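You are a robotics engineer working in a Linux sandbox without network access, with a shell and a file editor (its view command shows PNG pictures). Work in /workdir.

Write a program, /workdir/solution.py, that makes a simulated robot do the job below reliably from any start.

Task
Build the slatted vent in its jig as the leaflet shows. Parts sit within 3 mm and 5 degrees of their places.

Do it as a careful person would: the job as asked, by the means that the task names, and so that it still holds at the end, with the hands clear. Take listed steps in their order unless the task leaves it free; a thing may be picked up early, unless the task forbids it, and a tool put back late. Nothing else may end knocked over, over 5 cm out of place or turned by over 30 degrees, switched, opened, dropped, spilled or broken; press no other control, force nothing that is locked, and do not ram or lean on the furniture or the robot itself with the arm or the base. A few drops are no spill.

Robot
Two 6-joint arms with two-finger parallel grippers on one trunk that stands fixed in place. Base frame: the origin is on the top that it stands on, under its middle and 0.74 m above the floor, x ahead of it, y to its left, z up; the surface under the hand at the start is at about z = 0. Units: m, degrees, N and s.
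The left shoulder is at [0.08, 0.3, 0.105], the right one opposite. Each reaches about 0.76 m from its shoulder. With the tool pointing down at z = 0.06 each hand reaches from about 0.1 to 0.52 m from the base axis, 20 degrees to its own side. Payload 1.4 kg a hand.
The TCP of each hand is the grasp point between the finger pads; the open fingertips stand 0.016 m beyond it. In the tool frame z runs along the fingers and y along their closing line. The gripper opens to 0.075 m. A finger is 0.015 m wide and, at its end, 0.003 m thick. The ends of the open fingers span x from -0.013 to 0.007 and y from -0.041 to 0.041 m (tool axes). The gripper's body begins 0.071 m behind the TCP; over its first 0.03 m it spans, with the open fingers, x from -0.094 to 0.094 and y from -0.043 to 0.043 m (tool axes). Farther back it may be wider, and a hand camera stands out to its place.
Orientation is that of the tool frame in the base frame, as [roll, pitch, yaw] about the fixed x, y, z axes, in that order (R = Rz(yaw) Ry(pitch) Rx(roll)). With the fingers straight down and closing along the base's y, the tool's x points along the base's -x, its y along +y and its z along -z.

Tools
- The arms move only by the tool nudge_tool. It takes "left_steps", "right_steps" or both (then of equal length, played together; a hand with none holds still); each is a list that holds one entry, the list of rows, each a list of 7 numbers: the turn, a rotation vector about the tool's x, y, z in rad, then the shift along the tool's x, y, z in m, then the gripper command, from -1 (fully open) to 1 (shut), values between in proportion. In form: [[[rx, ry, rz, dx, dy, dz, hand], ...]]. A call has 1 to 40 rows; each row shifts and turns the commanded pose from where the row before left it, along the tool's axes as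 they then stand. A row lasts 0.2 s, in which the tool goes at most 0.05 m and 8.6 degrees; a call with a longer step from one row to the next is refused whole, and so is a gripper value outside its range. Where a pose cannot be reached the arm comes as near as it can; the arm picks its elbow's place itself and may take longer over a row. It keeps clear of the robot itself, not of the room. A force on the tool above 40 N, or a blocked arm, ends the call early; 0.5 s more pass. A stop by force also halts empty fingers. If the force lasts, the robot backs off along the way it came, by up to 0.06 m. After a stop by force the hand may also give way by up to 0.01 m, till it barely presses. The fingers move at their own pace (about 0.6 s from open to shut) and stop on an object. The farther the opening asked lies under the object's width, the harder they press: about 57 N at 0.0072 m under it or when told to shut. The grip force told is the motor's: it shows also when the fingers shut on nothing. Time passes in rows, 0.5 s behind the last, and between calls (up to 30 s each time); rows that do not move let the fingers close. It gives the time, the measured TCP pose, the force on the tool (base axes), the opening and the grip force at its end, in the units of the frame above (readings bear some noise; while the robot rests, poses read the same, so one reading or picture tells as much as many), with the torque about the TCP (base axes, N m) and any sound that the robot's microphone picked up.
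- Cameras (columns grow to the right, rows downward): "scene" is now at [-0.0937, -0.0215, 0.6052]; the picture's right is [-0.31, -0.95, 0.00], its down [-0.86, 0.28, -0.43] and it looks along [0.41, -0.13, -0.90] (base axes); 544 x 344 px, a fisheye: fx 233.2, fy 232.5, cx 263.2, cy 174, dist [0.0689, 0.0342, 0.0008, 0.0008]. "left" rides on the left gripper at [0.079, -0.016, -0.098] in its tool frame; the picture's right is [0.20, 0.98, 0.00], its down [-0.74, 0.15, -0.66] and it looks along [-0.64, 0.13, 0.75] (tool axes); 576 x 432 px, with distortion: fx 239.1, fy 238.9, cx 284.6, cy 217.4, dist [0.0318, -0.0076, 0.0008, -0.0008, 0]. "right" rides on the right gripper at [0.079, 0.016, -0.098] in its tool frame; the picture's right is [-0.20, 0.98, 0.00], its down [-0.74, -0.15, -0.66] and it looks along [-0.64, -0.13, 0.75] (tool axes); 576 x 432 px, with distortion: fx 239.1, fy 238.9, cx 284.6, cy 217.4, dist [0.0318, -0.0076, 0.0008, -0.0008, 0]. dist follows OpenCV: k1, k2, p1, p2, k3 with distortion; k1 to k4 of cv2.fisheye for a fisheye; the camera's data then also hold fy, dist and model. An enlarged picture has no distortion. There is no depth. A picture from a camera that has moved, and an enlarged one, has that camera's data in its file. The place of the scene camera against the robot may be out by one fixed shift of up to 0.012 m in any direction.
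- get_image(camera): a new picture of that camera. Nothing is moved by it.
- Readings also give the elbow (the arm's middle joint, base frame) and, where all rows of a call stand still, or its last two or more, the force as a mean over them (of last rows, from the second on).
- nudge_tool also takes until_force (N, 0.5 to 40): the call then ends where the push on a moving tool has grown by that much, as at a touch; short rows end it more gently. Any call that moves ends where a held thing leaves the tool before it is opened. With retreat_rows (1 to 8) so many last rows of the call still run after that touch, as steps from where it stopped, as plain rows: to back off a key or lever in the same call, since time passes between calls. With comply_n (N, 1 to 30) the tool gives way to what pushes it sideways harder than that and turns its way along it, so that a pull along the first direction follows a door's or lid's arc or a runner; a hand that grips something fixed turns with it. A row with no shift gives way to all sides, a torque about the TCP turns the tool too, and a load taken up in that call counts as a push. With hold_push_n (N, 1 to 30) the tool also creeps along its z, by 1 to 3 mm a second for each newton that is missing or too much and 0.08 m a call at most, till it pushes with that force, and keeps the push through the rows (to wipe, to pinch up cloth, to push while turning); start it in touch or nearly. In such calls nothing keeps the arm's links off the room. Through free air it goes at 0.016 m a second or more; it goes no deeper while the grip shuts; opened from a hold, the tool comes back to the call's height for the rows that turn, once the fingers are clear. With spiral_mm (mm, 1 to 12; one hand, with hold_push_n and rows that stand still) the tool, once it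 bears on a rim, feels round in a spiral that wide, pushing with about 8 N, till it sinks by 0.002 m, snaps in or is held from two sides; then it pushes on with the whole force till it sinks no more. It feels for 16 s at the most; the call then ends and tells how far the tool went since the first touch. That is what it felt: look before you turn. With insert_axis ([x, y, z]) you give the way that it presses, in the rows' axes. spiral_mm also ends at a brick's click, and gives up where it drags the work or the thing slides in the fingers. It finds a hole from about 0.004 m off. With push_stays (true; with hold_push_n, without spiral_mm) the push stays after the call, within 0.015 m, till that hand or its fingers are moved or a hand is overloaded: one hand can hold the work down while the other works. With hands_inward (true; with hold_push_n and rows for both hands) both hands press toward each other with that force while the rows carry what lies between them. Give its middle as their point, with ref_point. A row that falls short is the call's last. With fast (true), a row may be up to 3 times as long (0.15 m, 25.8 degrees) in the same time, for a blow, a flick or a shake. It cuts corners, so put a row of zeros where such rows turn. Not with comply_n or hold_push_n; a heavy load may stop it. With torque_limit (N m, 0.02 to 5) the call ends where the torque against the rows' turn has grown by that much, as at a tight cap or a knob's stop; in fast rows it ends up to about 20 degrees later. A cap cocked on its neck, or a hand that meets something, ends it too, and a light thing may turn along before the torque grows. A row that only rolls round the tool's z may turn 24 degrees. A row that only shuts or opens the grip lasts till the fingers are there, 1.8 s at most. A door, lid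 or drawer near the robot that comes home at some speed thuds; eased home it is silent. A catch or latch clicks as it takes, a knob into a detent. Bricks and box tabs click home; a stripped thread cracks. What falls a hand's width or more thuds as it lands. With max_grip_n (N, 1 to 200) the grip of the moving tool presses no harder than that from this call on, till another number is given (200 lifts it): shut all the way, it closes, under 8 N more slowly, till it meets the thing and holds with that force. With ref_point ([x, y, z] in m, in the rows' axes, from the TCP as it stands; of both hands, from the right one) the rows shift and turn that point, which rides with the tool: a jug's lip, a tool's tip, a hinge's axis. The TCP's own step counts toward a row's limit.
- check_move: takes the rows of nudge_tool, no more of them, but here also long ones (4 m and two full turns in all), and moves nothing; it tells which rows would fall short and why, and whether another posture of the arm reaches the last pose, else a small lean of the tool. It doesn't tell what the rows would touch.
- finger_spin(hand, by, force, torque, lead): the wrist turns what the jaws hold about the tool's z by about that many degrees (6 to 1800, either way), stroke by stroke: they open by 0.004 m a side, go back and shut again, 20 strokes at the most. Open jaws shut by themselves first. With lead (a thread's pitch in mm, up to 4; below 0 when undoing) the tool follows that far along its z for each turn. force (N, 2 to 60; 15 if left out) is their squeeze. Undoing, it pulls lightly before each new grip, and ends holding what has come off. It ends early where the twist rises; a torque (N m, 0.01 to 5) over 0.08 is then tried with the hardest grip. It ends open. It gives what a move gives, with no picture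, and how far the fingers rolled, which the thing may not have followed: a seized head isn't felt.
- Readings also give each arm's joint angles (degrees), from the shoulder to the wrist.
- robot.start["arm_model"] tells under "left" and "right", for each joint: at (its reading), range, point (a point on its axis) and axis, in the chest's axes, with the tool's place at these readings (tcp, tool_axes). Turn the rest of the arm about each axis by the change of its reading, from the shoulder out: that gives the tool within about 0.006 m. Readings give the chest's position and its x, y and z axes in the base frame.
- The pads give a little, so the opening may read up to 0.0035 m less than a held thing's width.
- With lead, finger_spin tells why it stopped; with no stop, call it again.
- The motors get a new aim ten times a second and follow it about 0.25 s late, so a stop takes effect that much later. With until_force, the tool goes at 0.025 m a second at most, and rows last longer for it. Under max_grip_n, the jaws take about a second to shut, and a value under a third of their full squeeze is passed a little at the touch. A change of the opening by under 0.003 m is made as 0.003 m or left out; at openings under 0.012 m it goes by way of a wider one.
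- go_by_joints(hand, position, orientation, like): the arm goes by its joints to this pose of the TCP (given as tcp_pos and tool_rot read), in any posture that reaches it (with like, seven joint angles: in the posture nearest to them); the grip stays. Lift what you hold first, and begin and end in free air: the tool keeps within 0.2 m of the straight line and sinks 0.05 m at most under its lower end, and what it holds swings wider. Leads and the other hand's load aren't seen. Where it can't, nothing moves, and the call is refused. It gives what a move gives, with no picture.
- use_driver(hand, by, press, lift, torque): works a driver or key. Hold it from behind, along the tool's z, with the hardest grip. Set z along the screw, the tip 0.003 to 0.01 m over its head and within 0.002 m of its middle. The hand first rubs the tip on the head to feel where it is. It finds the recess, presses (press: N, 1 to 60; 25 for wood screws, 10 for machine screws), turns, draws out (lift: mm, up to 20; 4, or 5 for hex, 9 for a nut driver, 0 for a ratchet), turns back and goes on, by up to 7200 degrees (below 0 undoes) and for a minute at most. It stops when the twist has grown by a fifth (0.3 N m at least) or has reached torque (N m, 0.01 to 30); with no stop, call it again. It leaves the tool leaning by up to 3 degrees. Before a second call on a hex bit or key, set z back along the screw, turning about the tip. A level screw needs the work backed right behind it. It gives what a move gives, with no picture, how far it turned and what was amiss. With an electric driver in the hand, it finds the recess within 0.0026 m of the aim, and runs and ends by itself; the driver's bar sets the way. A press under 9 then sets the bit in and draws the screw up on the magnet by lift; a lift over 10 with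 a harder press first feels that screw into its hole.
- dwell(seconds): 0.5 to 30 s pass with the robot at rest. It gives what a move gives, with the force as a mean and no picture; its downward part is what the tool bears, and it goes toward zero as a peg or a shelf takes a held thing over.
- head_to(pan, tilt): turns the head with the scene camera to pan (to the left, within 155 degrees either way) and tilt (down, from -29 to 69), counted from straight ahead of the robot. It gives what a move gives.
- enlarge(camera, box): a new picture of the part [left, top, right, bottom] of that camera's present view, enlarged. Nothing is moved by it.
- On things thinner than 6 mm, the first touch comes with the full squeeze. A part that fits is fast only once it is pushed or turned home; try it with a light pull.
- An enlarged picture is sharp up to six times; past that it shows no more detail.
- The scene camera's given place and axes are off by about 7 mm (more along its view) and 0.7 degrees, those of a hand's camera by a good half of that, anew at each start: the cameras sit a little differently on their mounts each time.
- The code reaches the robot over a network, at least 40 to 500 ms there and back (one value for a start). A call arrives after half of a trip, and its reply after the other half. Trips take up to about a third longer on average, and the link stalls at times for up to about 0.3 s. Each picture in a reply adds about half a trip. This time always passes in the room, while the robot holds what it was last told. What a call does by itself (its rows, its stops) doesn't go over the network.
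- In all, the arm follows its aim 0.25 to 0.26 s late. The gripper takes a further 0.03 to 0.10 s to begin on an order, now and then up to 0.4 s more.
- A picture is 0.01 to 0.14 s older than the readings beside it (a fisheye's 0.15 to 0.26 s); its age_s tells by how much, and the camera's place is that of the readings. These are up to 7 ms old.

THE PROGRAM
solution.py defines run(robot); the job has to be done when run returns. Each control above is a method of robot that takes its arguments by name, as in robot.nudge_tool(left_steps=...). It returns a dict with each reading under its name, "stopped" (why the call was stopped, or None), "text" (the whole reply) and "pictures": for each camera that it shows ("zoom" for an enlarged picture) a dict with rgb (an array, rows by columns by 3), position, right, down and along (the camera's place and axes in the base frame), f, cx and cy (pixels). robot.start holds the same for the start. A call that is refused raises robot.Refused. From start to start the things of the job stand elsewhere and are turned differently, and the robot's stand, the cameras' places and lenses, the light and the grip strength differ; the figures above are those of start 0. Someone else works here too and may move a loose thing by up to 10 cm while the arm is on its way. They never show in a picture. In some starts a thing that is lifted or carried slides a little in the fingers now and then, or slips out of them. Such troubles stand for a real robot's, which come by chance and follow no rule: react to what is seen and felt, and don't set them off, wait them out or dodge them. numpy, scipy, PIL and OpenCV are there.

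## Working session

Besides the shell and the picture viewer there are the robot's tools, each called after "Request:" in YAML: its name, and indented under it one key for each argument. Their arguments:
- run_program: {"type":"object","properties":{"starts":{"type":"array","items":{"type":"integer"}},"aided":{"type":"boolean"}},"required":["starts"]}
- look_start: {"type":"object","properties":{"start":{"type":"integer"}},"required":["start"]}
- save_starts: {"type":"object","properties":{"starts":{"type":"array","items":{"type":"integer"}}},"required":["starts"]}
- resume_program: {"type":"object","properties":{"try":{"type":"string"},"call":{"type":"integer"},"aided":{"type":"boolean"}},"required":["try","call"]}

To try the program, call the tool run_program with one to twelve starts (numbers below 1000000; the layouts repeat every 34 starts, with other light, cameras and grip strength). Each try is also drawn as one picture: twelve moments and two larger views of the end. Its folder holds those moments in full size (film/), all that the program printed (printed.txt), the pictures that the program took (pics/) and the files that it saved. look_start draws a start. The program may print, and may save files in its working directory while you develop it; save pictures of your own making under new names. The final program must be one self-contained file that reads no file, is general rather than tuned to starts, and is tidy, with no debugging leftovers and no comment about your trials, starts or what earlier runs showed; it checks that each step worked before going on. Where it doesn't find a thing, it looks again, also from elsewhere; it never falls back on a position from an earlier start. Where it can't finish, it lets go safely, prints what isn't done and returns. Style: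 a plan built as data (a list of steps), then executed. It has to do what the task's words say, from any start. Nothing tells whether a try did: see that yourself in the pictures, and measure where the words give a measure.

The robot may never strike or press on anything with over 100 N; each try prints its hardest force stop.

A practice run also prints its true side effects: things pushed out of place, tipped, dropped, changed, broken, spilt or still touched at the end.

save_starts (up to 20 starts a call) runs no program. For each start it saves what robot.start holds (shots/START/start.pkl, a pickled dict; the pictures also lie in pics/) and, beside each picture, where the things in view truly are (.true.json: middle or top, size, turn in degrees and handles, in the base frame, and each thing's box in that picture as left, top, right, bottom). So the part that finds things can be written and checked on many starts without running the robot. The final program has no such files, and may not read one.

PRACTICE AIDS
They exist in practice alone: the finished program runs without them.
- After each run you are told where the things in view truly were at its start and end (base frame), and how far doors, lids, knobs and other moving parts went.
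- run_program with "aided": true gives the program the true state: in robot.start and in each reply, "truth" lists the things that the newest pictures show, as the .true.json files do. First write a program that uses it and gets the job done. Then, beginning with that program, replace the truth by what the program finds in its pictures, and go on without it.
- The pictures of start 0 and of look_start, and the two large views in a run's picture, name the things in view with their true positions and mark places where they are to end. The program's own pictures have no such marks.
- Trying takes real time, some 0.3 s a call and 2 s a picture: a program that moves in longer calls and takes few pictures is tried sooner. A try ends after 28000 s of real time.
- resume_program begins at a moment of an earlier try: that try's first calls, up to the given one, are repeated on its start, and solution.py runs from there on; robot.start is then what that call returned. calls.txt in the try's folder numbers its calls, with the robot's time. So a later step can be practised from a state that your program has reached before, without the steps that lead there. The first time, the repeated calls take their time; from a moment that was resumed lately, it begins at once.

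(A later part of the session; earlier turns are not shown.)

```bash
cd /workdir && cat src/c_see.py src/d_kin.py
```

```text
# ---------------------------------------------------------------- seeing

class Frame:
    """A pose in a parent frame, with the covariance of what is known about it."""

    def __init__(self, T, parent=None, cov=None):
        self.T, self.parent = T, parent
        self.cov = spread(0, 0) if cov is None else cov

    @property
    def world(self):
        return self.T if self.parent is None else self.parent.world @ self.T

    def chain(self):
        return [self] + (self.parent.chain() if self.parent else [])


class Body(Frame):
    """A shape at a frame. One that is not exact only hides what lies behind it."""

    def __init__(self, name, shape, T, parent=None, cov=None, exact=True):
        super().__init__(T, parent, cov)
        self.name, self.shape, self.exact = name, shape, exact

    def corners(self):
        return apply(self.world, self.shape.corners)


class Part(Body):
    """A part of the kit. While it is adrift, its pose is known only roughly and each look searches for it."""

    def __init__(self, kind, T, parent=None, cov=None, is_adrift=False):
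        super().__init__(kind.name, kind.shape, T, parent, cov)
        self.kind, self.is_adrift, self.was_missed = kind, is_adrift, False
        self.grips, self.stand_out, self.presses = [], 0.0, 0

    def attach(self, parent, cov):
        """Makes the part ride on another frame (None: on the bench), where it now is."""
        self.T = self.world if parent is None else inv(parent.world) @ self.world
        self.parent, self.cov = parent, cov


class View:
    """A picture and the frame of the camera that took it (x right, y down, z ahead)."""

    def __init__(self, picture, camera):
        self.camera = camera
        self.rgb = cv2.GaussianBlur(picture["rgb"].astype(np.float32), (0, 0), 0.7)
        self.size = np.array(self.rgb.shape[1::-1])
        self.lens = {key: value for key, value in picture.items() if key != "rgb"}

    def pixels_of(self, points):
        return project(self.lens, apply(inv(self.camera.world), points))

    def inside(self, pixels, margin=0):
        return ((pixels >= margin) & (pixels <= self.size - 1 - margin)).all(-1)


def camera_pose(picture):
    """The pose that the robot gives for a picture's camera."""
    axes = np.c_[picture["right"], picture["down"], picture["along"]]
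    return pose(picture["position"], Rotation.from_matrix(axes).as_matrix())


def project(lens, points):
    """Pixels of points given in the camera's axes; a pixel's middle has whole numbers."""
    xy = points[..., :2] / np.maximum(points[..., 2:], 1e-3)
    r2 = np.minimum((xy ** 2).sum(-1, keepdims=True), 1e4) + 1e-12
    if lens.get("model") == "fisheye":
        angle = np.arctan(np.sqrt(r2))
        xy = xy * angle * np.polyval(np.r_[lens["dist"][::-1], 1], angle ** 2) / np.sqrt(r2)
    elif lens.get("model") == "radial":
        k1, k2, p1, p2, k3 = lens["dist"]
        r2 = np.minimum(r2, 3.0)
        x, y = xy[..., :1], xy[..., 1:]
        xy = xy * (1 + r2 * (k1 + r2 * (k2 + r2 * k3))) + np.concatenate(
            [2 * p1 * x * y + p2 * (r2 + 2 * x * x), p1 * (r2 + 2 * y * y) + 2 * p2 * x * y], -1)
    return xy * [lens["f"], lens.get("fy", lens["f"])] + [lens["cx"] - 0.5, lens["cy"] - 0.5]


def sample(image, pixels):
    """The image's values at any array of pixel positions."""
    flat = pixels.reshape(-1, 2).astype(np.float32)
    padded = np.r_[flat, np.zeros((-len(flat) % 256, 2), np.float32)].reshape(-1, 256, 2)
    values = cv2.remap(image, padded, None, cv2.INTER_LINEAR, borderMode=cv2.BORDER_REPLICATE)
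    return values.reshape(-1, *image.shape[2:])[:len(flat)].reshape(*pixels.shape[:-1], *image.shape[2:])


OVEREXPOSED = 248


def chroma(rgb):
    """Colour without brightness: red against blue, and green against both."""
    r, g, b = np.moveaxis(np.log(np.asarray(rgb, np.float32) + 12), -1, 0)
    return np.stack([r - b, 1.5 * (g - (r + b) / 2)], -1)


def first_hits(bodies, origin, rays):
    """For each ray the distance (in ray lengths) to the first body met, and that body's index."""
    nearest, which = np.full(len(rays), np.inf), np.full(len(rays), -1)
    for index, body in enumerate(bodies):
        back = inv(body.world)
        found = body.shape.cast(apply(back, origin), rays @ back[:3, :3].T)
        closer = found < nearest
        nearest[closer], which[closer] = found[closer], index
    return nearest, which


class Edges:
    """The edge samples of one body that one view should show, and the edges found near them."""

    def __init__(self, view, body, bodies, reach):
        self.view, self.body, self.reach = view, body, reach
        shape, T, C = body.shape, body.world, view.camera.world
        to_camera = inv(C) @ T
        eye = apply(inv(T), C[:3, 3])
        sight = unit(eye - shape.points)
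        facing_a, facing_b = (sight * shape.side_a).sum(1), (sight * shape.side_b).sum(1)
        outline = (facing_a > 0) != (facing_b > 0)
        evenly_lit = np.minimum(shape.side_a @ T[2, :3], shape.side_b @ T[2, :3]) > 0.4
        crease = ~shape.is_smooth & ~evenly_lit & (facing_a > 0.1) & (facing_b > 0.1)
        keep = np.where(shape.is_rim, facing_a > 0.3, outline | crease)
        local = apply(to_camera, shape.points)
        pixels = project(view.lens, local)
        keep &= (local[:, 2] > 0.03) & (np.abs(local[:, :2]).max(1) < 2 * local[:, 2]) & view.inside(pixels, 4)
        along = project(view.lens, apply(to_camera, shape.points + shape.reach)) - pixels
        index = np.flatnonzero(keep & (np.linalg.norm(along, axis=1) > 0.25))
        rays = apply(T, shape.points[index]) - C[:3, 3]
        distance = np.linalg.norm(rays, axis=1)
        clear = first_hits(bodies, C[:3, 3], rays)[0] > 1 - 0.6 * MM / distance
        index, rays, distance = index[clear], rays[clear], distance[clear]

        normal = unit(along[index]) @ [[0, 1], [-1, 0]]
        aside = unit(np.cross(rays, shape.reach[index] @ T[:3, :3].T)) * (2.5 * distance / view.lens["f"])[:, None]
        towards = project(view.lens, (rays + aside) @ C[:3, :3]) - pixels[index]
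        aside *= np.sign((towards * normal).sum(1))[:, None]
        behind, ahead = (first_hits(bodies, C[:3, 3], rays + s * aside)[1] for s in (-1, 1))
        exact = np.array([b.exact for b in bodies] + [True])
        colours = np.array([COLOURS[b.shape.colour][0][:2] for b in bodies] + [(0, 0)])
        dark = np.array([b.shape.colour == "robot" for b in bodies] + [False], int)
        usable = exact[behind] & exact[ahead]
        index, behind, ahead = index[usable], behind[usable], ahead[usable]
        self.count = len(index)
        self.points, self.pixels, self.normal = shape.points[index], pixels[index], normal[usable]
        if self.count:
            inward = (project(view.lens, apply(to_camera, self.points + MM * shape.side_b[index])) - self.pixels)
            darker = np.sign((inward * self.normal).sum(1)) * shape.is_rim[index] + dark[ahead] - dark[behind]
            self._search(along[index], colours[ahead] - colours[behind], darker)

    def _search(self, along, contrast, darker):
        """Finds the likely edges across each sample: their offsets and their weights."""
        length = np.linalg.norm(along, axis=1, keepdims=True)
        taps = np.linspace(-1, 1, 5)[:, None, None] * (along * np.minimum(1, 7 / length))
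        offsets = np.arange(-self.reach - 3, self.reach + 4)
        across = self.pixels[:, None] + offsets[:, None] * self.normal[:, None]
        profile = sample(self.view.rgb, across + taps[:, :, None]).mean(0)
        slope = np.linalg.norm(profile[:, 2:] - profile[:, :-2], axis=2)
        before, here, after = slope[:, 1:-3], slope[:, 2:-2], slope[:, 3:-1]
        strength = here / (profile[:, 3:-3].mean(2) + 40)
        weight = strength ** 2 / (strength ** 2 + 0.12 ** 2)
        weight *= (here >= before) & (here > after) & self.view.inside(across[:, 3:-3], 1)

        sides = np.array([profile[:, 6:] + profile[:, 5:-1], profile[:, 1:-5] + profile[:, :-6]]) / 2
        light = sides.mean(3, keepdims=True) + 1
        change, new_hue = np.subtract(*chroma(sides)), np.subtract(*chroma(sides * light.min(0) / light))
        new_hue[sides[..., 0].max(0) > OVEREXPOSED] = 0
        size = np.linalg.norm(contrast, axis=1)[:, None]
        agrees = np.einsum("nkc,nc->nk", change, contrast) / (size ** 2 + 1e-9)
        by_colour = np.where(size > 0.33, np.clip(agrees / 0.5, 0.03, 1),
                             0.7 / (1 + (np.linalg.norm(new_hue, axis=2) / 0.35) ** 4))
        by_shade = (profile[:, 5:-1] - profile[:, 1:-5]).sum(2) * darker[:, None] < 0
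        weight *= np.where(darker[:, None] != 0, by_shade, by_colour)

        exact = offsets[3:-3] + 0.5 * (before - after) / np.minimum(before - 2 * here + after, -1e-6)
        best = np.argsort(-weight, axis=1)[:, :2 + self.reach // 4]
        self.weights = np.take_along_axis(weight, best, 1)
        self.offsets = np.clip(np.take_along_axis(exact, best, 1), -self.reach - 1, self.reach + 1)

    def linearise(self, frames):
        """How far each sample has moved across its edge, and how that changes with the frames."""
        C = self.view.camera.world
        points = apply(self.body.world, self.points)
        local = apply(inv(C), points)
        probes = project(self.view.lens, local + np.r_[np.zeros((1, 3)), np.eye(3) * 1e-5][:, None])
        moved = ((probes - self.pixels) * self.normal).sum(2)
        gradient = (moved[1:] - moved[0]).T / 1e-5 @ C[:3, :3].T
        jacobian = np.zeros((self.count, 6 * len(frames)))
        for k, frame in enumerate(frames):
            sign = (frame in self.body.chain()) - (frame in self.view.camera.chain())
            if sign:
                F = frame.world
                jacobian[:, 6 * k:6 * k + 3] = sign * gradient @ F[:3, :3]
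                jacobian[:, 6 * k + 3:6 * k + 6] = sign * np.cross(points - F[:3, 3], gradient) @ F[:3, :3]
        return moved[0], jacobian

    def support(self, width=1.5):
        """For each sample, how well an edge in the picture bears it out (0 to 1)."""
        moved = self.linearise([])[0]
        return (self.weights * np.exp(-0.5 * ((self.offsets - moved[:, None]) / width) ** 2)).max(1)


class Fit:
    """Moves the given frames till the edges of the watched bodies lie on edges in the views."""

    PIXEL_NOISE = 1.5
    CLUTTER = 0.08

    def __init__(self, views, watched, bodies, frames):
        self.views, self.watched, self.bodies, self.frames = views, watched, bodies, frames
        self.prior = [frame.T.copy() for frame in frames]
        self.prior_cov = np.zeros((6 * len(frames),) * 2)
        for k, frame in enumerate(frames):
            self.prior_cov[6 * k:6 * k + 6, 6 * k:6 * k + 6] = frame.cov
        self.cov = self.prior_cov
        self.edges = []

    def run(self, reaches=(12, 5), search=False):
        for stage, reach in enumerate(reaches):
            found = [Edges(view, body, self.bodies, reach) for view in self.views for body in self.watched]
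            self.edges = [e for e in found if e.count]
            if not self.edges or not self.frames:
                break
            widths = np.geomspace(max(reach / 2.5, 1.2), 1.0, 7)
            if search and stage == 0:
                self._search(reach)
                widths = np.geomspace(3.0, 1.2, 4)
            for width in widths:
                self._improve(width)
        return self

    def _stack(self):
        moved, jacobian = zip(*[e.linearise(self.frames) for e in self.edges])
        return (np.concatenate(moved), np.vstack(jacobian),
                np.vstack([e.offsets for e in self.edges]), np.vstack([e.weights for e in self.edges]))

    def _move(self, step):
        for k, frame in enumerate(self.frames):
            frame.T = frame.T @ step_pose(step[6 * k:6 * k + 6])

    def _improve(self, width):
        moved, jacobian, offsets, weights = self._stack()
        gaps = offsets - moved[:, None]
        odds = weights * np.exp(-0.5 * (gaps / width) ** 2)
        share = odds / (odds.sum(1, keepdims=True) + self.CLUTTER) / max(width, self.PIXEL_NOISE) ** 2
        prior = np.linalg.inv(self.prior_cov)
        back = np.concatenate([step_between(f.T, T) for f, T in zip(self.frames, self.prior)])
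        self.cov = np.linalg.inv(prior + jacobian.T @ (jacobian * share.sum(1)[:, None]))
        self._move(self.cov @ (prior @ back + jacobian.T @ (share * gaps).sum(1)))

    def _search(self, reach, tries=600):
        """A wide random search, so that the fit does not settle on a neighbouring edge."""
        _, jacobian, offsets, weights = self._stack()
        some = np.linspace(0, len(offsets) - 1, min(len(offsets), 500)).astype(int)
        root = np.linalg.cholesky(self.prior_cov)
        effect, offsets, weights = jacobian[some] @ root, offsets[some], weights[some]
        grid = np.arange(-reach - 6, reach + 7)
        random = np.random.default_rng(0)
        steps = random.normal(size=(4 * tries, len(root)))
        steps[0] = 0
        scales, axes = np.linalg.eigh(effect.T @ effect / len(some))
        for width in np.geomspace(max(reach / 5, 2.5), 1.5, 6):
            table = (weights[:, :, None] * np.exp(-0.5 * ((offsets[:, :, None] - grid) / width) ** 2)).max(1)
            cells = np.clip(np.rint(steps @ effect.T).astype(int) - grid[0], 0, len(grid) - 1)
            score = table[np.arange(len(some)), cells].sum(1) - 0.5 * (steps ** 2).sum(1)
            best = steps[np.argsort(-score)[:tries // 20]]
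            scatter = np.minimum(0.5, 0.5 * width / np.sqrt(np.maximum(scales, 1e-9)))
            steps = np.repeat(best, 20, axis=0) + random.normal(size=(tries, len(root))) * scatter @ axes.T
            steps[::20] = best
        self._move(root @ best[0])

    def support(self, body=None):
        """The mean support of a body's (or all) edges, and the number of samples behind it."""
        values = [e.support() for e in self.edges if body in (None, e.body)]
        values = np.concatenate(values) if values else np.zeros(0)
        return (float(values.mean()) if len(values) else 0.0), len(values)

    def evidence(self):
        """The support that the edges have beyond what stray edges would give them."""
        support, count = self.support()
        return (support - 0.3) * count

    def cov_of(self, frame):
        k = 6 * self.frames.index(frame)
        return self.cov[k:k + 6, k:k + 6]

    def keep(self):
        """Stores the narrowed covariances in the frames."""
        for frame in self.frames:
            frame.cov = self.cov_of(frame).copy()
        return self

    def undo(self):
        for frame, T in zip(self.frames, self.prior):
            frame.T = T.copy()


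# ---------------------------------------------------------------- the arm's geometry

ARM_BASE = {"left": np.array([0.06, 0.3, 0.105]), "right": np.array([0.06, -0.3, 0.105])}
LINKS = np.array([[0, 0, 0], [0.02, 0, 0], [0, 0, 0.264], [-0.06, 0, 0.245], [0, 0, 0.074], [0, 0, 0]])
ELBOW_KINK = np.arctan2(LINKS[3, 0], LINKS[3, 2])
JOINT_AXES = np.eye(3)[[2, 1, 1, 1, 0, 2]]
WRIST_TO_TCP = np.array([0.044, 0, 0.1663])
JOINT_LOW = np.array([-148, -88, 2, -88, -88, -118]) * DEG
JOINT_HIGH = np.array([148, 118, 175, 88, 88, 118]) * DEG


def link_poses(hand, joints):
    """The frames of the six links and of the tool."""
    T, frames = pose(ARM_BASE[hand]), []
    for link, axis, angle in zip(LINKS, JOINT_AXES, joints):
        T = T @ pose(link, turn(axis * angle))
        frames.append(T)
    return frames + [T @ pose(WRIST_TO_TCP)]


def tool_pose(hand, joints):
    return link_poses(hand, joints)[-1]


def jacobian_of(hand, joints):
    """The tool's step, in its own axes, for a turn of each joint."""
    *links, tool = link_poses(hand, joints)
    axes = np.array([link[:3, :3] @ axis for link, axis in zip(links, JOINT_AXES)])
    levers = tool[:3, 3] - np.array([link[:3, 3] for link in links])
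    return np.c_[np.cross(axes, levers) @ tool[:3, :3], axes @ tool[:3, :3]].T


def room_of(joints):
    """How far the joints are from their nearest limit (rad); a nearly straight elbow counts as one."""
    bend = joints[2] + ELBOW_KINK
    return min((joints - JOINT_LOW).min(), (JOINT_HIGH - joints).min(), (bend - 20 * DEG) / 3)


def solve_joints(hand, T):
    """The elbow-up joint angles for a tool pose; out of reach, the elbow is straight."""
    wrist = T[:3, 3] - T[:3, :3] @ WRIST_TO_TCP - ARM_BASE[hand]
    swing = np.arctan2(wrist[1], wrist[0])
    R = turn((0, 0, -swing)) @ T[:3, :3]
    pitch = np.arctan2(R[0, 2], R[2, 2]) % (2 * np.pi)
    side = -np.arcsin(np.clip(R[1, 2], -1, 1))
    roll = np.arctan2(R[1, 0], R[1, 1])
    out = np.hypot(*wrist[:2]) - LINKS[1, 0] - LINKS[4, 2] * np.sin(pitch)
    up = wrist[2] - LINKS[4, 2] * np.cos(pitch)
    upper, fore = LINKS[2, 2], np.linalg.norm(LINKS[3])
    cosine = (out ** 2 + up ** 2 - upper ** 2 - fore ** 2) / (2 * upper * fore)
    bend = np.arccos(np.clip(cosine, -1, 1))
    shoulder = np.arctan2(out, up) - np.arctan2(fore * np.sin(bend), upper + fore * np.cos(bend))
    elbow = bend - ELBOW_KINK
    return np.array([swing, shoulder, elbow, pitch - shoulder - elbow, side, roll])


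def pointing_down(position, heading, lean=0.0, side=0.0):
    """A tool pose: the camera looks along the heading, and the fingers lean ahead and aside (degrees)."""
    return pose(position) @ rot("z", heading) @ rot("x", side) @ rot("y", 180 - lean)
```

```bash
cd /workdir && cat src/e_arm.py src/g_plan.py
```

```text
# ---------------------------------------------------------------- one arm

class Setback(Exception):
    """A move or a check did not go as planned."""


class Arm:
    """An arm, with what has been learnt of its sag and of the errors of its readings.

    The readings are off by two angles a joint (a lasting one and one that changes with posture) and by
    a shift of the base. A Kalman filter takes these from the hand camera's fits.
    """

    ERROR_SPREAD = np.r_[np.full(6, 2.0 * DEG), np.full(6, 0.3 * DEG), np.array([10, 10, 2]) * MM]
    BACKLASH = np.array([0.12, 0.08, 0.08, 0.08, 0.1, 0.06]) * DEG
    FRICTION = np.array([0.35, 1.2, 0.7, 0.6, 0.6, 0.6]) * DEG
    PARKED = np.array([115, 12, 92, 62, 0, 0]) * DEG
    ALL = np.ones(6, bool)
    FINE = np.array([True, False, False, True, True, True])
    SHOULDER = np.array([False, True, False, False, False, False])

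    def __init__(self, robot, hand):
        self.robot, self.hand = robot, hand
        self.parked = self.PARKED * ([1, 1, 1, 1, 1, 1] if hand == "left" else [-1, 1, 1, 1, 1, 1])
        self.errors, self.error_cov = np.zeros(15), np.diag(self.ERROR_SPREAD ** 2)
        self.sag = np.zeros(6)
        read = self._pose_in(robot.start)
        self.joints = solve_joints(hand, read)
        self.command, self.in_step = self.joints.copy(), False
        self.asked_opening = FULL_OPENING
        self.tool = Frame(read)
        self.camera = Frame(inv(read) @ camera_pose(robot.start["pictures"][hand]), self.tool, spread((3, 3, 5), 0.5))
        self.fingers = [Body("finger", shape, pose(), self.tool, exact=False) for shape in FINGERS[hand]]
        self.links = [Body("link", shape, pose(), exact=False) for shape in LINK_SHAPES]
        self.rigid = [PALM, camera_shape(self.camera.T)]
        self.bodies = self.fingers + self.links
        self.bodies += [Body("hand", shape, pose(), self.tool, exact=False) for shape in self.rigid]
        self.held = self.way_back = None
        skins = [shape.points[::2] for shape in FINGERS[hand] + self.rigid]
        self.skin = np.vstack(skins)
        self.skin_spread = np.repeat([[0, -0.5, 0], [0, 0.5, 0], [0, 0, 0], [0, 0, 0]], list(map(len, skins)), axis=0)
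        self.skin_margin = 2 * MM + 0.035 * np.linalg.norm(self.skin - FINGERTIP, axis=1)
        self._take(robot.start)

    # -- where the arm truly is

    def _pose_in(self, reply):
        angles = reply[self.hand + "_tool_rot"]
        return pose(reply[self.hand + "_tcp_pos"], Rotation.from_euler("xyz", angles, degrees=True).as_matrix())

    def _take(self, reply):
        self.opening = reply[self.hand + "_width"]
        for finger, side in zip(self.fingers, (-1, 1)):
            finger.T = pose((0, side * self.opening / 2, 0))
        self._track(self._pose_in(reply))

    def _track(self, read):
        joints = solve_joints(self.hand, read)
        kept = np.ones(15)
        kept[6:12] = np.exp(-np.linalg.norm(joints - self.joints) / (90 * DEG))
        self.errors *= kept
        self.error_cov = self.error_cov * np.outer(kept, kept) + np.diag((1 - kept ** 2) * self.ERROR_SPREAD ** 2)
        self.joints = joints
        self._place_bodies()

    def _place_bodies(self):
        self.tool.T = self.pose_at(self.joints)
        for body, T in zip(self.links, link_poses(self.hand, self.joints + self.offsets)):
            body.T = T
        turns = jacobian_of(self.hand, self.joints + self.offsets)
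        self._effect = np.c_[turns, turns, np.r_[self.tool.T[:3, :3].T, np.zeros((3, 3))]]
        self.tool.cov = (self._effect @ self.error_cov @ self._effect.T + (turns * self.BACKLASH ** 2) @ turns.T
                         + spread(0.3, 0.05))
        self._expected = self.tool.T.copy(), self.tool.cov.copy()

    @property
    def offsets(self):
        return self.errors[:6] + self.errors[6:12]

    def pose_at(self, joints):
        """The tool's true pose when the joints read as given."""
        return shifted(tool_pose(self.hand, joints + self.offsets), self.errors[12:])

    def joints_for(self, T):
        """What the joints read when the tool is truly at T."""
        return solve_joints(self.hand, shifted(T, -self.errors[12:])) - self.offsets

    def learn(self):
        """Takes over the pose and covariance that a fit has left in the tool's frame."""
        T, cov = self._expected
        gain = self.error_cov @ self._effect.T @ np.linalg.inv(cov)
        self.errors += gain @ step_between(T, self.tool.T)
        self.error_cov -= gain @ (cov - self.tool.cov) @ gain.T
        self.errors[6:12] += self.joints_for(self.tool.T) - self.joints
        self._place_bodies()

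    def view(self):
        return View(self.robot.get_image(camera=self.hand)["pictures"][self.hand], self.camera)

    def plain_view(self):
        """A view from the hand's camera without the distortion of its lens."""
        height, width = self.robot.start["pictures"][self.hand]["rgb"].shape[:2]
        return View(self.robot.enlarge(camera=self.hand, box=[0, 0, width, height])["pictures"]["zoom"], self.camera)

    def calibrate_camera(self):
        """Finds how the camera sits on the hand from the look of the fingers at three openings."""
        for finger in self.fingers:
            finger.exact = True
        for opening in (FULL_OPENING, 0.04, 0.016):
            self.set_opening(opening)
            Fit([self.view()], self.fingers, self.bodies, [self.camera]).run((16, 6), search=True).keep()
        for finger in self.fingers:
            finger.exact = False

    def clearance(self, joints, opening, obstacles):
        """How far hand and arm keep from the obstacles at these readings, beyond their safety margins."""
        *links, tool = [shifted(T, self.errors[12:]) for T in link_poses(self.hand, joints + self.offsets)]
        skin = apply(tool, self.skin + self.skin_spread * opening)
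        hand = obstacles.distances(skin) - self.skin_margin
        arm = obstacles.distances(np.vstack([apply(links[k], LINK_SHAPES[k].points) for k in (2, 3)])) - 8 * MM
        return min(hand.min(), arm.min(), self.gap_to_itself(joints, skin) if joints[2] > 130 * DEG else np.inf)

    def gap_to_itself(self, joints, points):
        """How far some points keep from this arm's own shoulder and upper arm."""
        links = [Body("link", shape, T) for shape, T in zip(LINK_SHAPES[:2], link_poses(self.hand, joints))]
        return Obstacles(links).distances(points, floor=False).min()

    def gap_to(self, other, T, opening, other_opening):
        """How far this hand keeps from the other one, whose tool is at T in this tool's frame."""
        points = apply(T, other.skin + other.skin_spread * other_opening)
        fingers = [shape.depth(points - (0, side * opening / 2, 0)) for shape, side in zip(FINGERS[self.hand], (-1, 1))]
        return (np.min(fingers + [shape.depth(points) for shape in self.rigid], axis=0) - other.skin_margin).min()

    @property
    def is_parked(self):
        return np.abs(self.joints - self.parked).max() < 6 * DEG

    @property
    def has_load(self):
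        return self.held is not None and self.opening > self.held.shape.size_in(self.held.grips[0])[1] - 4 * MM

    # -- moving

    def send(self, commands):
        """Commands the given joint angles, one set to a row."""
        grip = float(np.clip(1 - 2 * self.asked_opening / FULL_OPENING, -1, 1))
        rows, last = [], self.command
        for joints in np.clip(commands, JOINT_LOW, JOINT_HIGH):
            A, B = tool_pose(self.hand, last), tool_pose(self.hand, joints)
            count = int((np.array(apart(A, B)) / (0.048, 8.4 * DEG)).max()) + 1
            poses = [blend(A, B, k / count) for k in range(count + 1)]
            rows += [[*np.roll(step_between(P, Q), 3).tolist(), grip] for P, Q in zip(poses, poses[1:])]
            last = joints
        for first in range(0, len(rows), 40):
            reply = self.robot.nudge_tool(**{self.hand + "_steps": [rows[first:first + 40]]})
            self._take(reply)
            if reply["stopped"]:
                self.command, self.in_step = self.joints - self.sag, False
                raise Setback(f"the {self.hand} arm was stopped ({reply['stopped']})")
        self.command = last

    def _ramp(self, path, pace, friction=FRICTION):
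        """Commands that lead through the given readings, ahead by each joint's friction; pace is m a row."""
        path = np.array([self.joints] + list(path))
        lengths = [max(np.linalg.norm(self.pose_at(a)[:3, 3] - self.pose_at(b)[:3, 3]), 0.2 * np.abs(a - b).max())
                   for a, b in zip(path, path[1:])]
        marks = np.r_[0, np.cumsum(lengths)]
        share = np.linspace(0, 1, int(1.2 * marks[-1] / pace) + 2)
        along = marks[-1] * (share - 0.25 * np.sin(2 * np.pi * share) / (2 * np.pi))
        aims = np.array([np.interp(along, marks, column) for column in path.T]).T
        way, commands = np.zeros(6), []
        for before, aim in zip(aims, aims[1:]):
            way = np.clip(way + (aim - before) / (0.3 * DEG), -1, 1)
            commands.append(aim - self.sag + way * friction)
        return commands

    def follow(self, path, pace):
        """Keeps close to a path, as is needed among or against other things."""
        commands = self._ramp(path, pace)
        self.send(commands + commands[-1:] * 2 + [path[-1] - self.sag])

    def ease(self, T):
        """Takes the load off the hand and moves it a little towards T; it may end too low, but hardly too high."""
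        self.relax()
        commands = self._ramp(self.line(T), 0.002, self.FRICTION * np.where(self.SHOULDER, 0.5, 1))
        self.send(commands + commands[-1:])

    def go(self, path, pace=0.025):
        """Goes along a path through free air, and settles on its end."""
        self.settle(path[-1], self.ALL, self._ramp(path[:-1] + [path[-1] - DEG], pace))

    def settle(self, joints, free, lead_in=None):
        """Brings the free joints onto the given readings, always from below, for so they stop most evenly."""
        commands = [np.where(free, joints - self.sag + way * self.FRICTION + back * DEG, self.command)
                    for way, back in ((-1, -1), (-1, -1), (1, -0.5), (1, 0), (1, 0), (0, 0))]
        self.send(lead_in + commands[1:] if lead_in else commands)
        trust = np.where(self.FINE, 0.3, 0.6) if lead_in else 0.7 * free
        self.sag += trust * np.clip(self.joints - joints, -DEG, DEG)

    def line(self, T, start=None):
        """The joint readings along a straight way of the tool to T."""
        start = self.tool.T if start is None else start
        count = int(np.ceil(apart(start, T)[0] / 0.012)) + 1
        return [self.joints_for(blend(start, T, (k + 1) / count)) for k in range(count)]

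    def relax(self):
        """Commands the joints to stay where they are, so that the hand no longer presses."""
        self.send([self.joints - self.sag] * 2)

    def landing(self, T, points, free):
        """The readings at which the free joints alone bring some points of the tool over their places at T."""
        wanted = apply(T, points)

        def misses(change):
            there = self.pose_at(self.joints + change * free)
            gaps = apply(there, points) - wanted
            level = gaps[:, 2].mean()
            return np.r_[(gaps * (1, 1, 0.12)).ravel() / np.sqrt(len(points)), level,
                         0.01 * step_between(there, T)[3:], 1e-3 * change] / MM

        joints = self.joints + least_squares(misses, np.zeros(6), method="lm", x_scale=DEG, xtol=1e-4).x * free
        return joints, np.linalg.norm((apply(self.pose_at(joints), points) - wanted)[:, :2], axis=1).max()

    def aim(self, look, tool, points, tolerance):
        """Steers by sight till the shoulder alone would bring the hand to tool(); gives its reading there."""
        for turns_left in range(5, -1, -1):
            look()
            joints, miss = self.landing(tool(), points(), self.SHOULDER)
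            if miss < tolerance or not turns_left:
                return joints[1]
            self.settle(self.landing(tool(), points(), self.SHOULDER | self.FINE)[0], self.FINE)

    def lower(self, shoulder, pace=0.003):
        """Lowers the tool with the shoulder joint alone, towards the given reading."""
        start = max(self.command[1], self.joints[1] - self.sag[1] + self.FRICTION[1])
        count = int(abs(shoulder - self.joints[1]) * self.lever(self.joints) / pace) + 2
        angles = np.linspace(start, start + shoulder - self.joints[1], count)
        self.send([np.where(self.SHOULDER, angle, self.command) for angle in np.r_[angles, angles[-1], angles[-1]]])

    def lever(self, joints):
        """How far the tool sinks for each radian of the shoulder joint."""
        return -self.pose_at(joints)[2, :3] @ jacobian_of(self.hand, joints + self.offsets)[:3, 1]

    def raised(self, joints, height):
        """The readings after the shoulder alone has raised the tool by about that height."""
        return joints - self.SHOULDER * height / self.lever(joints)

    def wiggle(self, joints, size):
        """Swings the wrist about the given readings, by up to that many degrees beyond its friction."""
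        phase = np.linspace(0, 1, 25)[:, None]
        swing = np.sqrt(np.sin(np.pi * phase).clip(0)) * np.sin(2 * np.pi * phase * [0, 0, 0, 4, 5, 3])
        middle = np.where(self.FINE, joints - self.sag, self.command)
        self.send(middle + swing * (self.FRICTION + size * DEG))

    def set_opening(self, opening):
        self.asked_opening = min(opening, FULL_OPENING)
        self.send([self.command] * 3)

    def fall_in_step(self):
        """Shakes the friction out of the joints, so that they read as they are commanded."""
        swing = np.array([0.8, 1.8, 1.3, 1.2, 1.2, 1.1]) * DEG
        self.send([self.command + swing * (-1) ** k * (1.3 - k / 22) for k in range(24)] + [self.command] * 3)
        self.command, self.sag, self.in_step = self.joints.copy(), np.zeros(6), True


# ---------------------------------------------------------------- the plan

# A step seats one part; its figures are in the jig's axes, in mm and degrees.
#   home     the part's place
#   way_out  leads from there to where the part first meets its guides
#   ways_in  to be tried in turn: shifts and tilts from home at which the part is set on and then worked in
#   nestle   the side to which it is held while it goes home, so as to leave room for later parts
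#   anchors  points on earlier parts that take it
Step = namedtuple("Step", "name kind home way_out ways_in nestle anchors")
LEVEL = (0, 0, 0)


def step(name, kind, place, facing, way_out, anchors=(), ways_in=None, nestle=(0, 0, 0)):
    poses = [[inv(facing) @ step_pose(np.r_[np.array(shift) * MM, np.array(tilt) * DEG]) @ facing
              for shift, tilt in way] for way in ways_in or [[(way_out, LEVEL)]]]
    return Step(name, kind, pose(np.array(place) * MM) @ facing, np.array(way_out) * MM, poses, np.array(nestle) * MM,
                [(host, np.array(point) * MM) for host, point in anchors])


ALONG, ACROSS, SLANT = rot("z", -90), pose(), rot("x", 45)
SIDES = {"near": -1, "far": 1}
ENDS = {"left": 1, "right": -1}
UP_THE_SLANT = unit((0, -1, 1))
STEEP, GENTLE = (-1.5, -7, 0), (-1.5, -4, 0)
CORNER_FIRST = [[((-0.8, -2.5, 10.7), STEEP), ((-7, -2, 7), STEEP), ((-6, 2.5, 5.5), STEEP), ((-2.5, 1.5, -2), LEVEL)],
                [((0, -2.5, 10.4), GENTLE), ((-4, 2, 6), GENTLE), ((-1.5, 1.5, -2), LEVEL)]]
DOWN_THE_SLANT = [[(UP_THE_SLANT * SLAT_SLIDE, LEVEL), (UP_THE_SLANT * (SLAT_SLIDE - 12), LEVEL)]]


def on_jambs(y):
    return [(f"{side} jamb", (sign * JAMB_X, y, FRAME_TOP)) for side, sign in SIDES.items()]


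def on_dowels(sides, ends):
    return [(f"{side} {end} dowel", (SIDES[side] * JAMB_X, ENDS[end] * DOWEL_Y, FRAME_TOP + 11))
            for side in sides for end in ends]


PLAN = (
    [step(kind.name, kind, (sign * JAMB_X, 0, 35), ALONG, (0, 0, JIG_TOP - GROOVE_FLOOR), ways_in=CORNER_FIRST)
     for kind, sign in ((NEAR_JAMB, -1), (FAR_JAMB, 1))]
    + [step(f"{end} end board", BOARD, (0, sign * BOARD_Y, 35), ACROSS, (0, 0, 46), on_jambs(sign * BOARD_Y))
       for end, sign in ENDS.items()]
    + [step(f"slat {k + 1}", SLAT, (0, mouth + 19.7, 38.3), SLANT, UP_THE_SLANT * SLAT_SLIDE, on_jambs(mouth),
            ways_in=DOWN_THE_SLANT) for k, mouth in enumerate(SLAT_MOUTHS)]
    + [step(f"{side} {end} dowel", DOWEL, (x * JAMB_X, y * DOWEL_Y, FRAME_TOP + 19 - DOWEL_SLIDE), ACROSS,
            (0, 0, DOWEL_SLIDE), [(f"{side} jamb", (x * JAMB_X, y * DOWEL_Y, FRAME_TOP))])
       for end, y in ENDS.items() for side, x in SIDES.items()]
    + [step(f"{side} long facing", LONG_FACING, (sign * JAMB_X, 0, FRAME_TOP + 6), ALONG, (0, 0, 38 - DOWEL_SLIDE),
            on_dowels([side], ENDS), nestle=(sign * 2, 0, 0)) for side, sign in SIDES.items()]
    + [step(f"{end} short facing", SHORT_FACING, (0, sign * DOWEL_Y, FRAME_TOP + 6), ACROSS, (0, 0, 32 - DOWEL_SLIDE),
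            on_dowels(SIDES, [end]), nestle=(0, sign * 3, 0)) for end, sign in ENDS.items()])
STEPS = {entry.name: entry for entry in PLAN}


def interim_step(kind, home, drop):
    """A step that lets a part down by `drop` into a place outside the frame."""
    above = inv(home) @ shifted(home, drop * UP)
    return Step(f"{kind.name} to be put aside", kind, home, drop * UP, [[above]], np.zeros(3), [])
```

```bash
cd /workdir && cat src/f_find.py
```

```text
# ---------------------------------------------------------------- finding things on the bench

CELL = 2 * MM
BENCH_X, BENCH_Y = np.arange(0.04, 0.68, CELL), np.arange(-0.76, 0.76, CELL)


def on_a_top(T, mm, degrees, loose=0.01):
    """Covariance of a thing at T that may slide and turn on a level top, and rise or tip by `loose`."""
    axes = np.kron(np.eye(2), T[:3, :3].T)
    return axes @ spread((mm, mm, loose), (loose, loose, degrees)) @ axes.T


def postures(kind, lying):
    """The different ways in which a part rests with the same footprint, upright or lying."""
    tip = pose() if not lying else rot("y" if kind is DOWEL else "x", 90)
    found = []
    for flip in BOX_TURNS:
        if not any(apart(tip @ flip, other @ twin)[1] < DEG for other in found for twin in kind.twins):
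            found.append(tip @ flip)
    return found


def all_postures(kind):
    return postures(kind, False) + postures(kind, True)


def posture_of(part):
    """The part's pose in the nearest level frame; of its equal turns, the part is given the one that fits."""
    twin, posture = max(itertools.product(part.kind.twins, all_postures(part.kind)),
                        key=lambda pair: round((part.world @ pair[0] @ inv(pair[1]))[2, 2], 4))
    part.T, part.cov = part.T @ twin, spread_from(twin, part.cov)
    return posture


def is_near(kind, A, B, mm, degrees):
    """Whether two poses of a part are about the same, but for its equal turns."""
    return apart(A, B)[0] < mm * MM and any(apart(A, B @ twin)[1] < degrees * DEG for twin in kind.twins)


def look_alikes(kind):
    return [other for other in KIT if np.allclose(other.shape.high, kind.shape.high)]


def is_jamb(part):
    return part.kind in (NEAR_JAMB, FAR_JAMB)


def shading(views, part, others, side):
    """How much darker the views are where that side of the part should be hollow than where it should be whole."""
    points, hollow = part.shape.face(side)
    points, total = apply(part.world, points), 0.0
    for view in views:
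        eye, pixels = view.camera.world[:3, 3], view.pixels_of(points)
        shown = view.inside(pixels, 2) & (first_hits(others, eye, points - eye)[0] > 1)
        if (shown & ~hollow).any():
            light = np.log(sample(view.rgb, pixels[shown]).mean(1) + 12)
            darker = np.clip((np.median(light[~hollow[shown]]) - light) / 0.2, -1, 1)
            total += darker @ (hollow[shown] - hollow[shown].mean())
    return total


def shows_mouths(views, jamb, others):
    """Whether the mouths of a jamb's housings show where its top is thought to be."""
    return shading(views, jamb, others, UP) > 55


def best_reading(views, part, others, kinds):
    """Of the kinds and postures that have a part's outline, the one that the views bear out best, with its fit."""
    def evidence(reading, fit):
        stands_on_edge = is_jamb(reading) and abs(reading.world[2, 2]) > 0.7
        return fit.evidence() + (2 * shading(views, reading, others, reading.world[2, :3]) if stands_on_edge else 0)

    readings = [Part(kind, part.T @ flip, part.parent, part.cov) for kind in kinds for flip in postures(kind, False)]
    fits = [Fit(views, [reading], others + [reading], [reading]).run((4,)) for reading in readings]
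    return max(zip(readings, fits), key=lambda pair: evidence(*pair))


class Survey:
    """Enlarged pictures that cover the bench, and the search for things by their colour and edges."""

    FLOORS = np.array([0, JIG_TOP, (JIG_TOP + FRAME_TOP) / 2, FRAME_TOP]) * MM

    def __init__(self, views, mistaken, jig):
        self.views, self.mistaken, self.jig = views, mistaken, jig
        self.eye = views[0].camera.world[:3, 3]
        features = [np.dstack([chroma(view.rgb), np.log(view.rgb.mean(2) + 12)]) for view in views]
        seen = np.concatenate([self._from_above(view, image, 0)[0][::8, ::8].reshape(-1, 3)
                               for view, image in zip(views, features)])
        seen = seen[seen.any(1)]
        blue = seen[:, 0] < np.percentile(seen[:, 0], 5) + 0.2
        bench = np.median(seen[blue], axis=0)
        self.odds = []
        for view, image in zip(views, features):
            odds = {colour: np.exp(-0.5 * (((image - bench - mean) / sd) ** 2).sum(2)).astype(np.float32)
                    for colour, (mean, sd) in COLOURS.items()}
            total = sum(odds.values()) + 1e-4
            self.odds.append({colour: value / total for colour, value in odds.items()})
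            is_overexposed_wood = (view.rgb[:, :, 0] > OVEREXPOSED) & (view.rgb[:, :, 2] < view.rgb[:, :, 0] - 5)
            self.odds[-1]["pine"][is_overexposed_wood] = 1

    @staticmethod
    def _from_above(view, image, height):
        """An image laid out over the bench's cells at a height, and which cells it covers."""
        C = view.camera.world
        ahead = C[:2, 3] + C[:2, 2] * (height - C[2, 3]) / C[2, 2]
        points = np.c_[ahead + box(both(0.05), both(0.05), [0])[:, :2], np.full(4, height)]
        cells = (points[:, 1::-1] - (BENCH_Y[0], BENCH_X[0])) / CELL
        warp = cv2.getPerspectiveTransform(np.float32(view.pixels_of(points)), np.float32(cells))
        return [cv2.warpPerspective(np.float32(layer), warp, (len(BENCH_Y), len(BENCH_X)))
                for layer in (image, np.ones(image.shape[:2]))]

    def _plan(self, masks, height):
        """The masks seen from above. Once the jig is known, the shelves and what lies beside the bench are left out."""
        layers, covers = zip(*[self._from_above(view, mask, height) for view, mask in zip(self.views, masks)])
        plan = np.float32(sum(layers) / np.maximum(sum(covers), 1))
        if self.jig:
            y = self.eye[1] + (BENCH_Y - self.eye[1]) / (1 - height / self.eye[2]) - self.jig.T[1, 3]
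            plan *= (BENCH_X - self.jig.T[0, 3] < BENCH_AREA[0])[:, None] & (y > BENCH_AREA[1]) & (y < BENCH_AREA[2])
        return plan

    def _masks(self, colours, known):
        """Where each view shows the colours; what known things cover counts neither for nor against."""
        masks = [sum(odds[colour] for colour in colours) for odds in self.odds]
        for view, mask in zip(self.views, masks):
            for body in known:
                if apply(inv(view.camera.world), body.corners())[:, 2].min() > 0.02:
                    outline = cv2.convexHull(np.int32(np.rint(view.pixels_of(body.corners()))))
                    cover = cv2.fillConvexPoly(np.zeros(mask.shape, np.uint8), outline, 1) > 0
                    mask[cover] = (np.minimum if body.shape.colour in colours else np.maximum)(mask[cover], 0.35)
        return masks

    def footprints(self, colours, size, floor, known, count):
        """The likeliest places (x, y, yaw) of a block of these colours and this size, standing on a floor."""
        masks = self._masks(colours, known)
        plan = np.min([self._plan(masks, floor + share * size[2]) for share in (0.1, 0.5, 0.95)], axis=0)
        rows, columns = np.nonzero(cv2.blur(plan, (3, 3)) > 0.55)
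        if not len(rows):
            return []
        filled = np.c_[columns, rows, np.ones(len(rows))]
        inner = np.maximum(np.rint(size[:2] / CELL).astype(int) - 1, 1) // 2 * 2 + 1
        outer = inner + 8
        peaks = []
        for yaw in np.arange(0, 180, np.clip(0.6 / size[:2].max(), 2.5, 8)):
            spin = cv2.getRotationMatrix2D((0, 0), -yaw, 1)
            spin[:, 2] = outer[::-1] / 2 - (filled @ spin.T).min(0)
            turned = cv2.warpAffine(plan, spin, np.int32((filled @ spin.T).max(0) + outer[::-1] / 2).tolist())
            within, around = (cv2.boxFilter(turned, -1, cells[::-1].tolist(), normalize=False,
                                            borderType=cv2.BORDER_CONSTANT) for cells in (inner, outer))
            score = within / inner.prod() - 0.6 * (around - within) / (outer.prod() - inner.prod())
            rows, columns = np.nonzero((score > 0.3) & (score == cv2.dilate(score, np.ones((7, 7), np.uint8))))
            cells = np.c_[columns, rows, np.ones(len(rows))] @ cv2.invertAffineTransform(spin).T
            peaks += [(score[r, c], BENCH_X[0] + CELL * v, BENCH_Y[0] + CELL * u, yaw)
                      for r, c, (u, v) in zip(rows, columns, cells)]
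        places = []
        for _, x, y, yaw in sorted(peaks, reverse=True):
            gaps = [np.hypot(x - p, y - q) + abs((yaw - r + 90) % 180 - 90) * DEG * size[:2].max() / 2
                    for p, q, r in places]
            if len(places) < count and all(gap > 0.02 for gap in gaps):
                places.append((x, y, yaw))
        return places

    def find_fixture(self, name, shape, known, holder=None, camera=None):
        """A fixture and the parts that a holder offers, or None. With camera, that frame is fitted too."""
        colours = [shape.colour] + ([holder.kind.shape.colour] if holder else [])
        fits = []
        for x, y, yaw in self.footprints(colours, shape.high - shape.low, 0, known, 5):
            T = pose((x, y, 0)) @ rot("z", (yaw + 90) % 180 - 90)
            fixture = Body(name, shape, T, cov=on_a_top(T, 8, 2))
            things = [fixture] + [Part(holder.kind, place, fixture) for place in (holder.places if holder else [])]
            fits.append(Fit(self.views, things, known + things, [fixture]).run((24, 8, 4), search=True))
        fit = max(fits, key=Fit.evidence, default=None)
        if fit and camera:
            fit = Fit(self.views, fit.watched, fit.bodies, fit.frames + [camera]).run((10, 4))
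        if fit is None or fit.support()[0] < 0.36:
            return None
        fit.watched[0].cov = on_a_top(fit.watched[0].T, 1, 0.4)
        return fit.watched

    def find_part(self, kinds, known, may_have_fallen):
        """The best borne-out part that is of one of these kinds and not among the known things, or None.

        It stands upright on the bench or, if it may have fallen, lies on any side and on top of anything.
        """
        found = []
        for kind in kinds:
            alike = [other for other in look_alikes(kind) if other in kinds]
            if kind is alike[0]:
                found += [self._confirm(guess, alike, known) for guess in self._guesses(kind, known, may_have_fallen)]
        return max(filter(None, found), key=lambda entry: entry[0], default=(0, None))[1]

    def _guesses(self, kind, known, may_have_fallen):
        size = kind.shape.size_in(pose())
        standing = [pose((x, y, size[2] / 2)) @ rot("z", yaw)
                    for x, y, yaw in self.footprints([kind.shape.colour], size, 0, known, 6)]
        fallen = [Part(kind, T, cov=spread(4, 6 if kind is DOWEL else (7, 3, 3)), is_adrift=True)
                  for T in (self._fallen_poses(kind, known, standing) if may_have_fallen else [])]
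        return [Part(kind, T, cov=on_a_top(T, 4, 3)) for T in standing] + fallen

    def _fallen_poses(self, kind, known, tried):
        poses = list(tried)
        plain_side_up = min(postures(kind, True), key=lambda posture: kind.shape.face(posture[2, :3])[1].sum())
        for posture, floor in itertools.product((pose(), plain_side_up), self.FLOORS):
            size = kind.shape.size_in(posture)
            for x, y, yaw in self.footprints([kind.shape.colour], size, floor, known, 3):
                T = self._at_rest(kind, pose((x, y, floor + size[2] / 2)) @ rot("z", yaw) @ posture, posture, known)
                if T is not None and not any(is_near(kind, T, other, 5, 5) for other in poses):
                    poses.append(T)
        return poses[len(tried):]

    def _at_rest(self, kind, T, posture, known):
        """How a part that is seen at T would rest on the known things; None if that is not at about this height."""
        middle, along, size = T[:3, 3], (T @ inv(posture))[:3, 0], kind.shape.size_in(posture)
        level = pose(middle) @ rot("z", np.arctan2(along[1], along[0]) / DEG)
        grid = box(*[np.linspace(-half, half, int(half / 0.003) + 2) for half in size[:2] / 2 - MM], [0])
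        sky = middle * (1, 1, 0) + 5 * UP
        tops = 5 * (1 - np.minimum(first_hits([body for body in known if body.exact], sky,
                                              apply(level, grid) * (1, 1, 0) - sky)[0], 1))
        height, *slopes = linprog([1, 0, 0], -np.c_[np.ones(len(grid)), grid[:, :2]], -tops, bounds=(None, None)).x
        rest = level @ rot("y", -np.arctan(slopes[0]) / DEG) @ rot("x", np.arctan(slopes[1]) / DEG)
        rise, sight = height + size[2] / 2 / rest[2, 2] - middle[2], middle - self.eye
        aside = np.cross(sight, along)
        rest[:3, :3] = turn(-UP * (aside @ rest[:3, 0]) / (aside @ np.cross(UP, rest[:3, 0]))) @ rest[:3, :3]
        return shifted(rest, sight * rise / sight[2]) @ posture if abs(rise) < 0.014 else None

    def _confirm(self, guess, kinds, known):
        """Fits a guess; gives how clearly the views bear it out and the part, or None if they do not."""
        if Fit(self.views, [guess], known + [guess], [guess]).run((14, 5), search=True).support()[0] < 0.25:
            return None
        part, fit = best_reading(self.views, guess, known, kinds)
        support, count = fit.support()
        support -= 0.08 * sum(is_near(part.kind, other.T, part.T, 8, 8)
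                              for other in self.mistaken if other.kind is part.kind)
        if support < 0.45:
            return None
        if guess.is_adrift:
            part.is_adrift, part.cov = True, 4 * fit.cov_of(part) + spread(1.5, 1.5)
            posture = posture_of(part)
            rest = self._at_rest(part.kind, part.T, posture, known)
            is_at_rest = rest is not None and is_near(part.kind, rest, part.T, 6, 9)
            part.T, support = (rest, support - 0.03) if is_at_rest else (part.T, support - 0.1)
        else:
            part.cov = on_a_top(part.T, 1.5, 0.6, 0.05)
        filling = self.filling(part, known)
        return ((support - 0.3) * np.sqrt(count) * filling ** 2, part) if filling > 0.6 else None

    def colour_seen(self, part, others, if_nowhere):
        """How well the part's colour shows (0 to 1) where it should stand out from what is behind it."""
        inner, colour, values = apply(part.world, 0.7 * part.shape.points[::4]), part.shape.colour, []
        is_alike = np.array([body.shape.colour == colour for body in others] + [False])
        for view, odds in zip(self.views, self.odds):
            eye, pixels = view.camera.world[:3, 3], view.pixels_of(inner)
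            distance, behind = first_hits(others, eye, inner - eye)
            shown = view.inside(pixels) & (distance > 1) & ~is_alike[behind]
            values += list(sample(odds[colour] + odds["holder"] * (colour == "pine"), pixels)[shown])
        return np.mean(values) if len(values) > 10 else if_nowhere

    def filling(self, part, known):
        """How well the part's colour shows where the part should be; nil if a known thing takes its place."""
        overlap = -Obstacles(known).distances(apply(part.world, 0.7 * part.shape.points[::4])).min()
        return self.colour_seen(part, known, 0) if overlap < (3.5 if part.is_adrift else 1.5) * MM else 0

    def find_leaflet(self):
        """The leaflet that leans behind the jig, by the line of its foot; or None."""
        paper = cv2.blur(self._plan(self._masks(["paper"], []), 0), (3, 5)) > 0.7
        paper &= (BENCH_X > self.jig.T[0, 3] + 0.12)[:, None] & (np.abs(BENCH_Y - self.jig.T[1, 3]) < 0.3)
        columns = np.flatnonzero(paper.any(0))
        if len(columns) < 50:
            return None
        xs, ys = BENCH_X[paper[:, columns].argmax(0)] - 4 * MM, BENCH_Y[columns] - np.median(BENCH_Y[columns])
        lines = [(np.percentile(xs - slope * ys, 15), slope) for slope in np.linspace(-0.3, 0.3, 41)]
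        x, slope = max(lines, key=lambda line: (np.abs(xs - line[0] - line[1] * ys) < 3 * MM).sum())
        T = pose((x, np.median(BENCH_Y[columns]), 0)) @ rot("z", -np.arctan(slope) / DEG) @ rot("y", LEAFLET_LEAN)
        return Body("leaflet", LEAFLET, T, exact=False)


class Obstacles:
    """The boxes round some bodies, for clearance checks."""

    def __init__(self, bodies):
        middles = [body.world @ pose((body.shape.low + body.shape.high) / 2) for body in bodies]
        self.back = np.array([inv(T) for T in middles]).reshape(-1, 4, 4)
        self.halves = np.array([(body.shape.high - body.shape.low) / 2 for body in bodies]).reshape(-1, 1, 3)

    def distances(self, points, floor=True):
        """Each point's distance from the nearest box or from the bench (0.03 at most); negative inside."""
        middle = (points.min(0) + points.max(0)) / 2
        radius = np.linalg.norm(points - middle, axis=1).max()
        beyond = np.abs(self.back[:, :3, :3] @ middle + self.back[:, :3, 3]) - self.halves[:, 0]
        near = np.linalg.norm(np.maximum(beyond, 0), axis=1) < radius + 0.03
        back = self.back[near]
        beyond = np.abs(points @ back[:, :3, :3].transpose(0, 2, 1) + back[:, None, :3, 3]) - self.halves[near]
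        distance = np.sqrt((np.maximum(beyond, 0) ** 2).sum(2)) + np.minimum(beyond.max(2), 0)
        return np.minimum(distance.min(0, initial=0.03), points[:, 2] if floor else 0.03)
```

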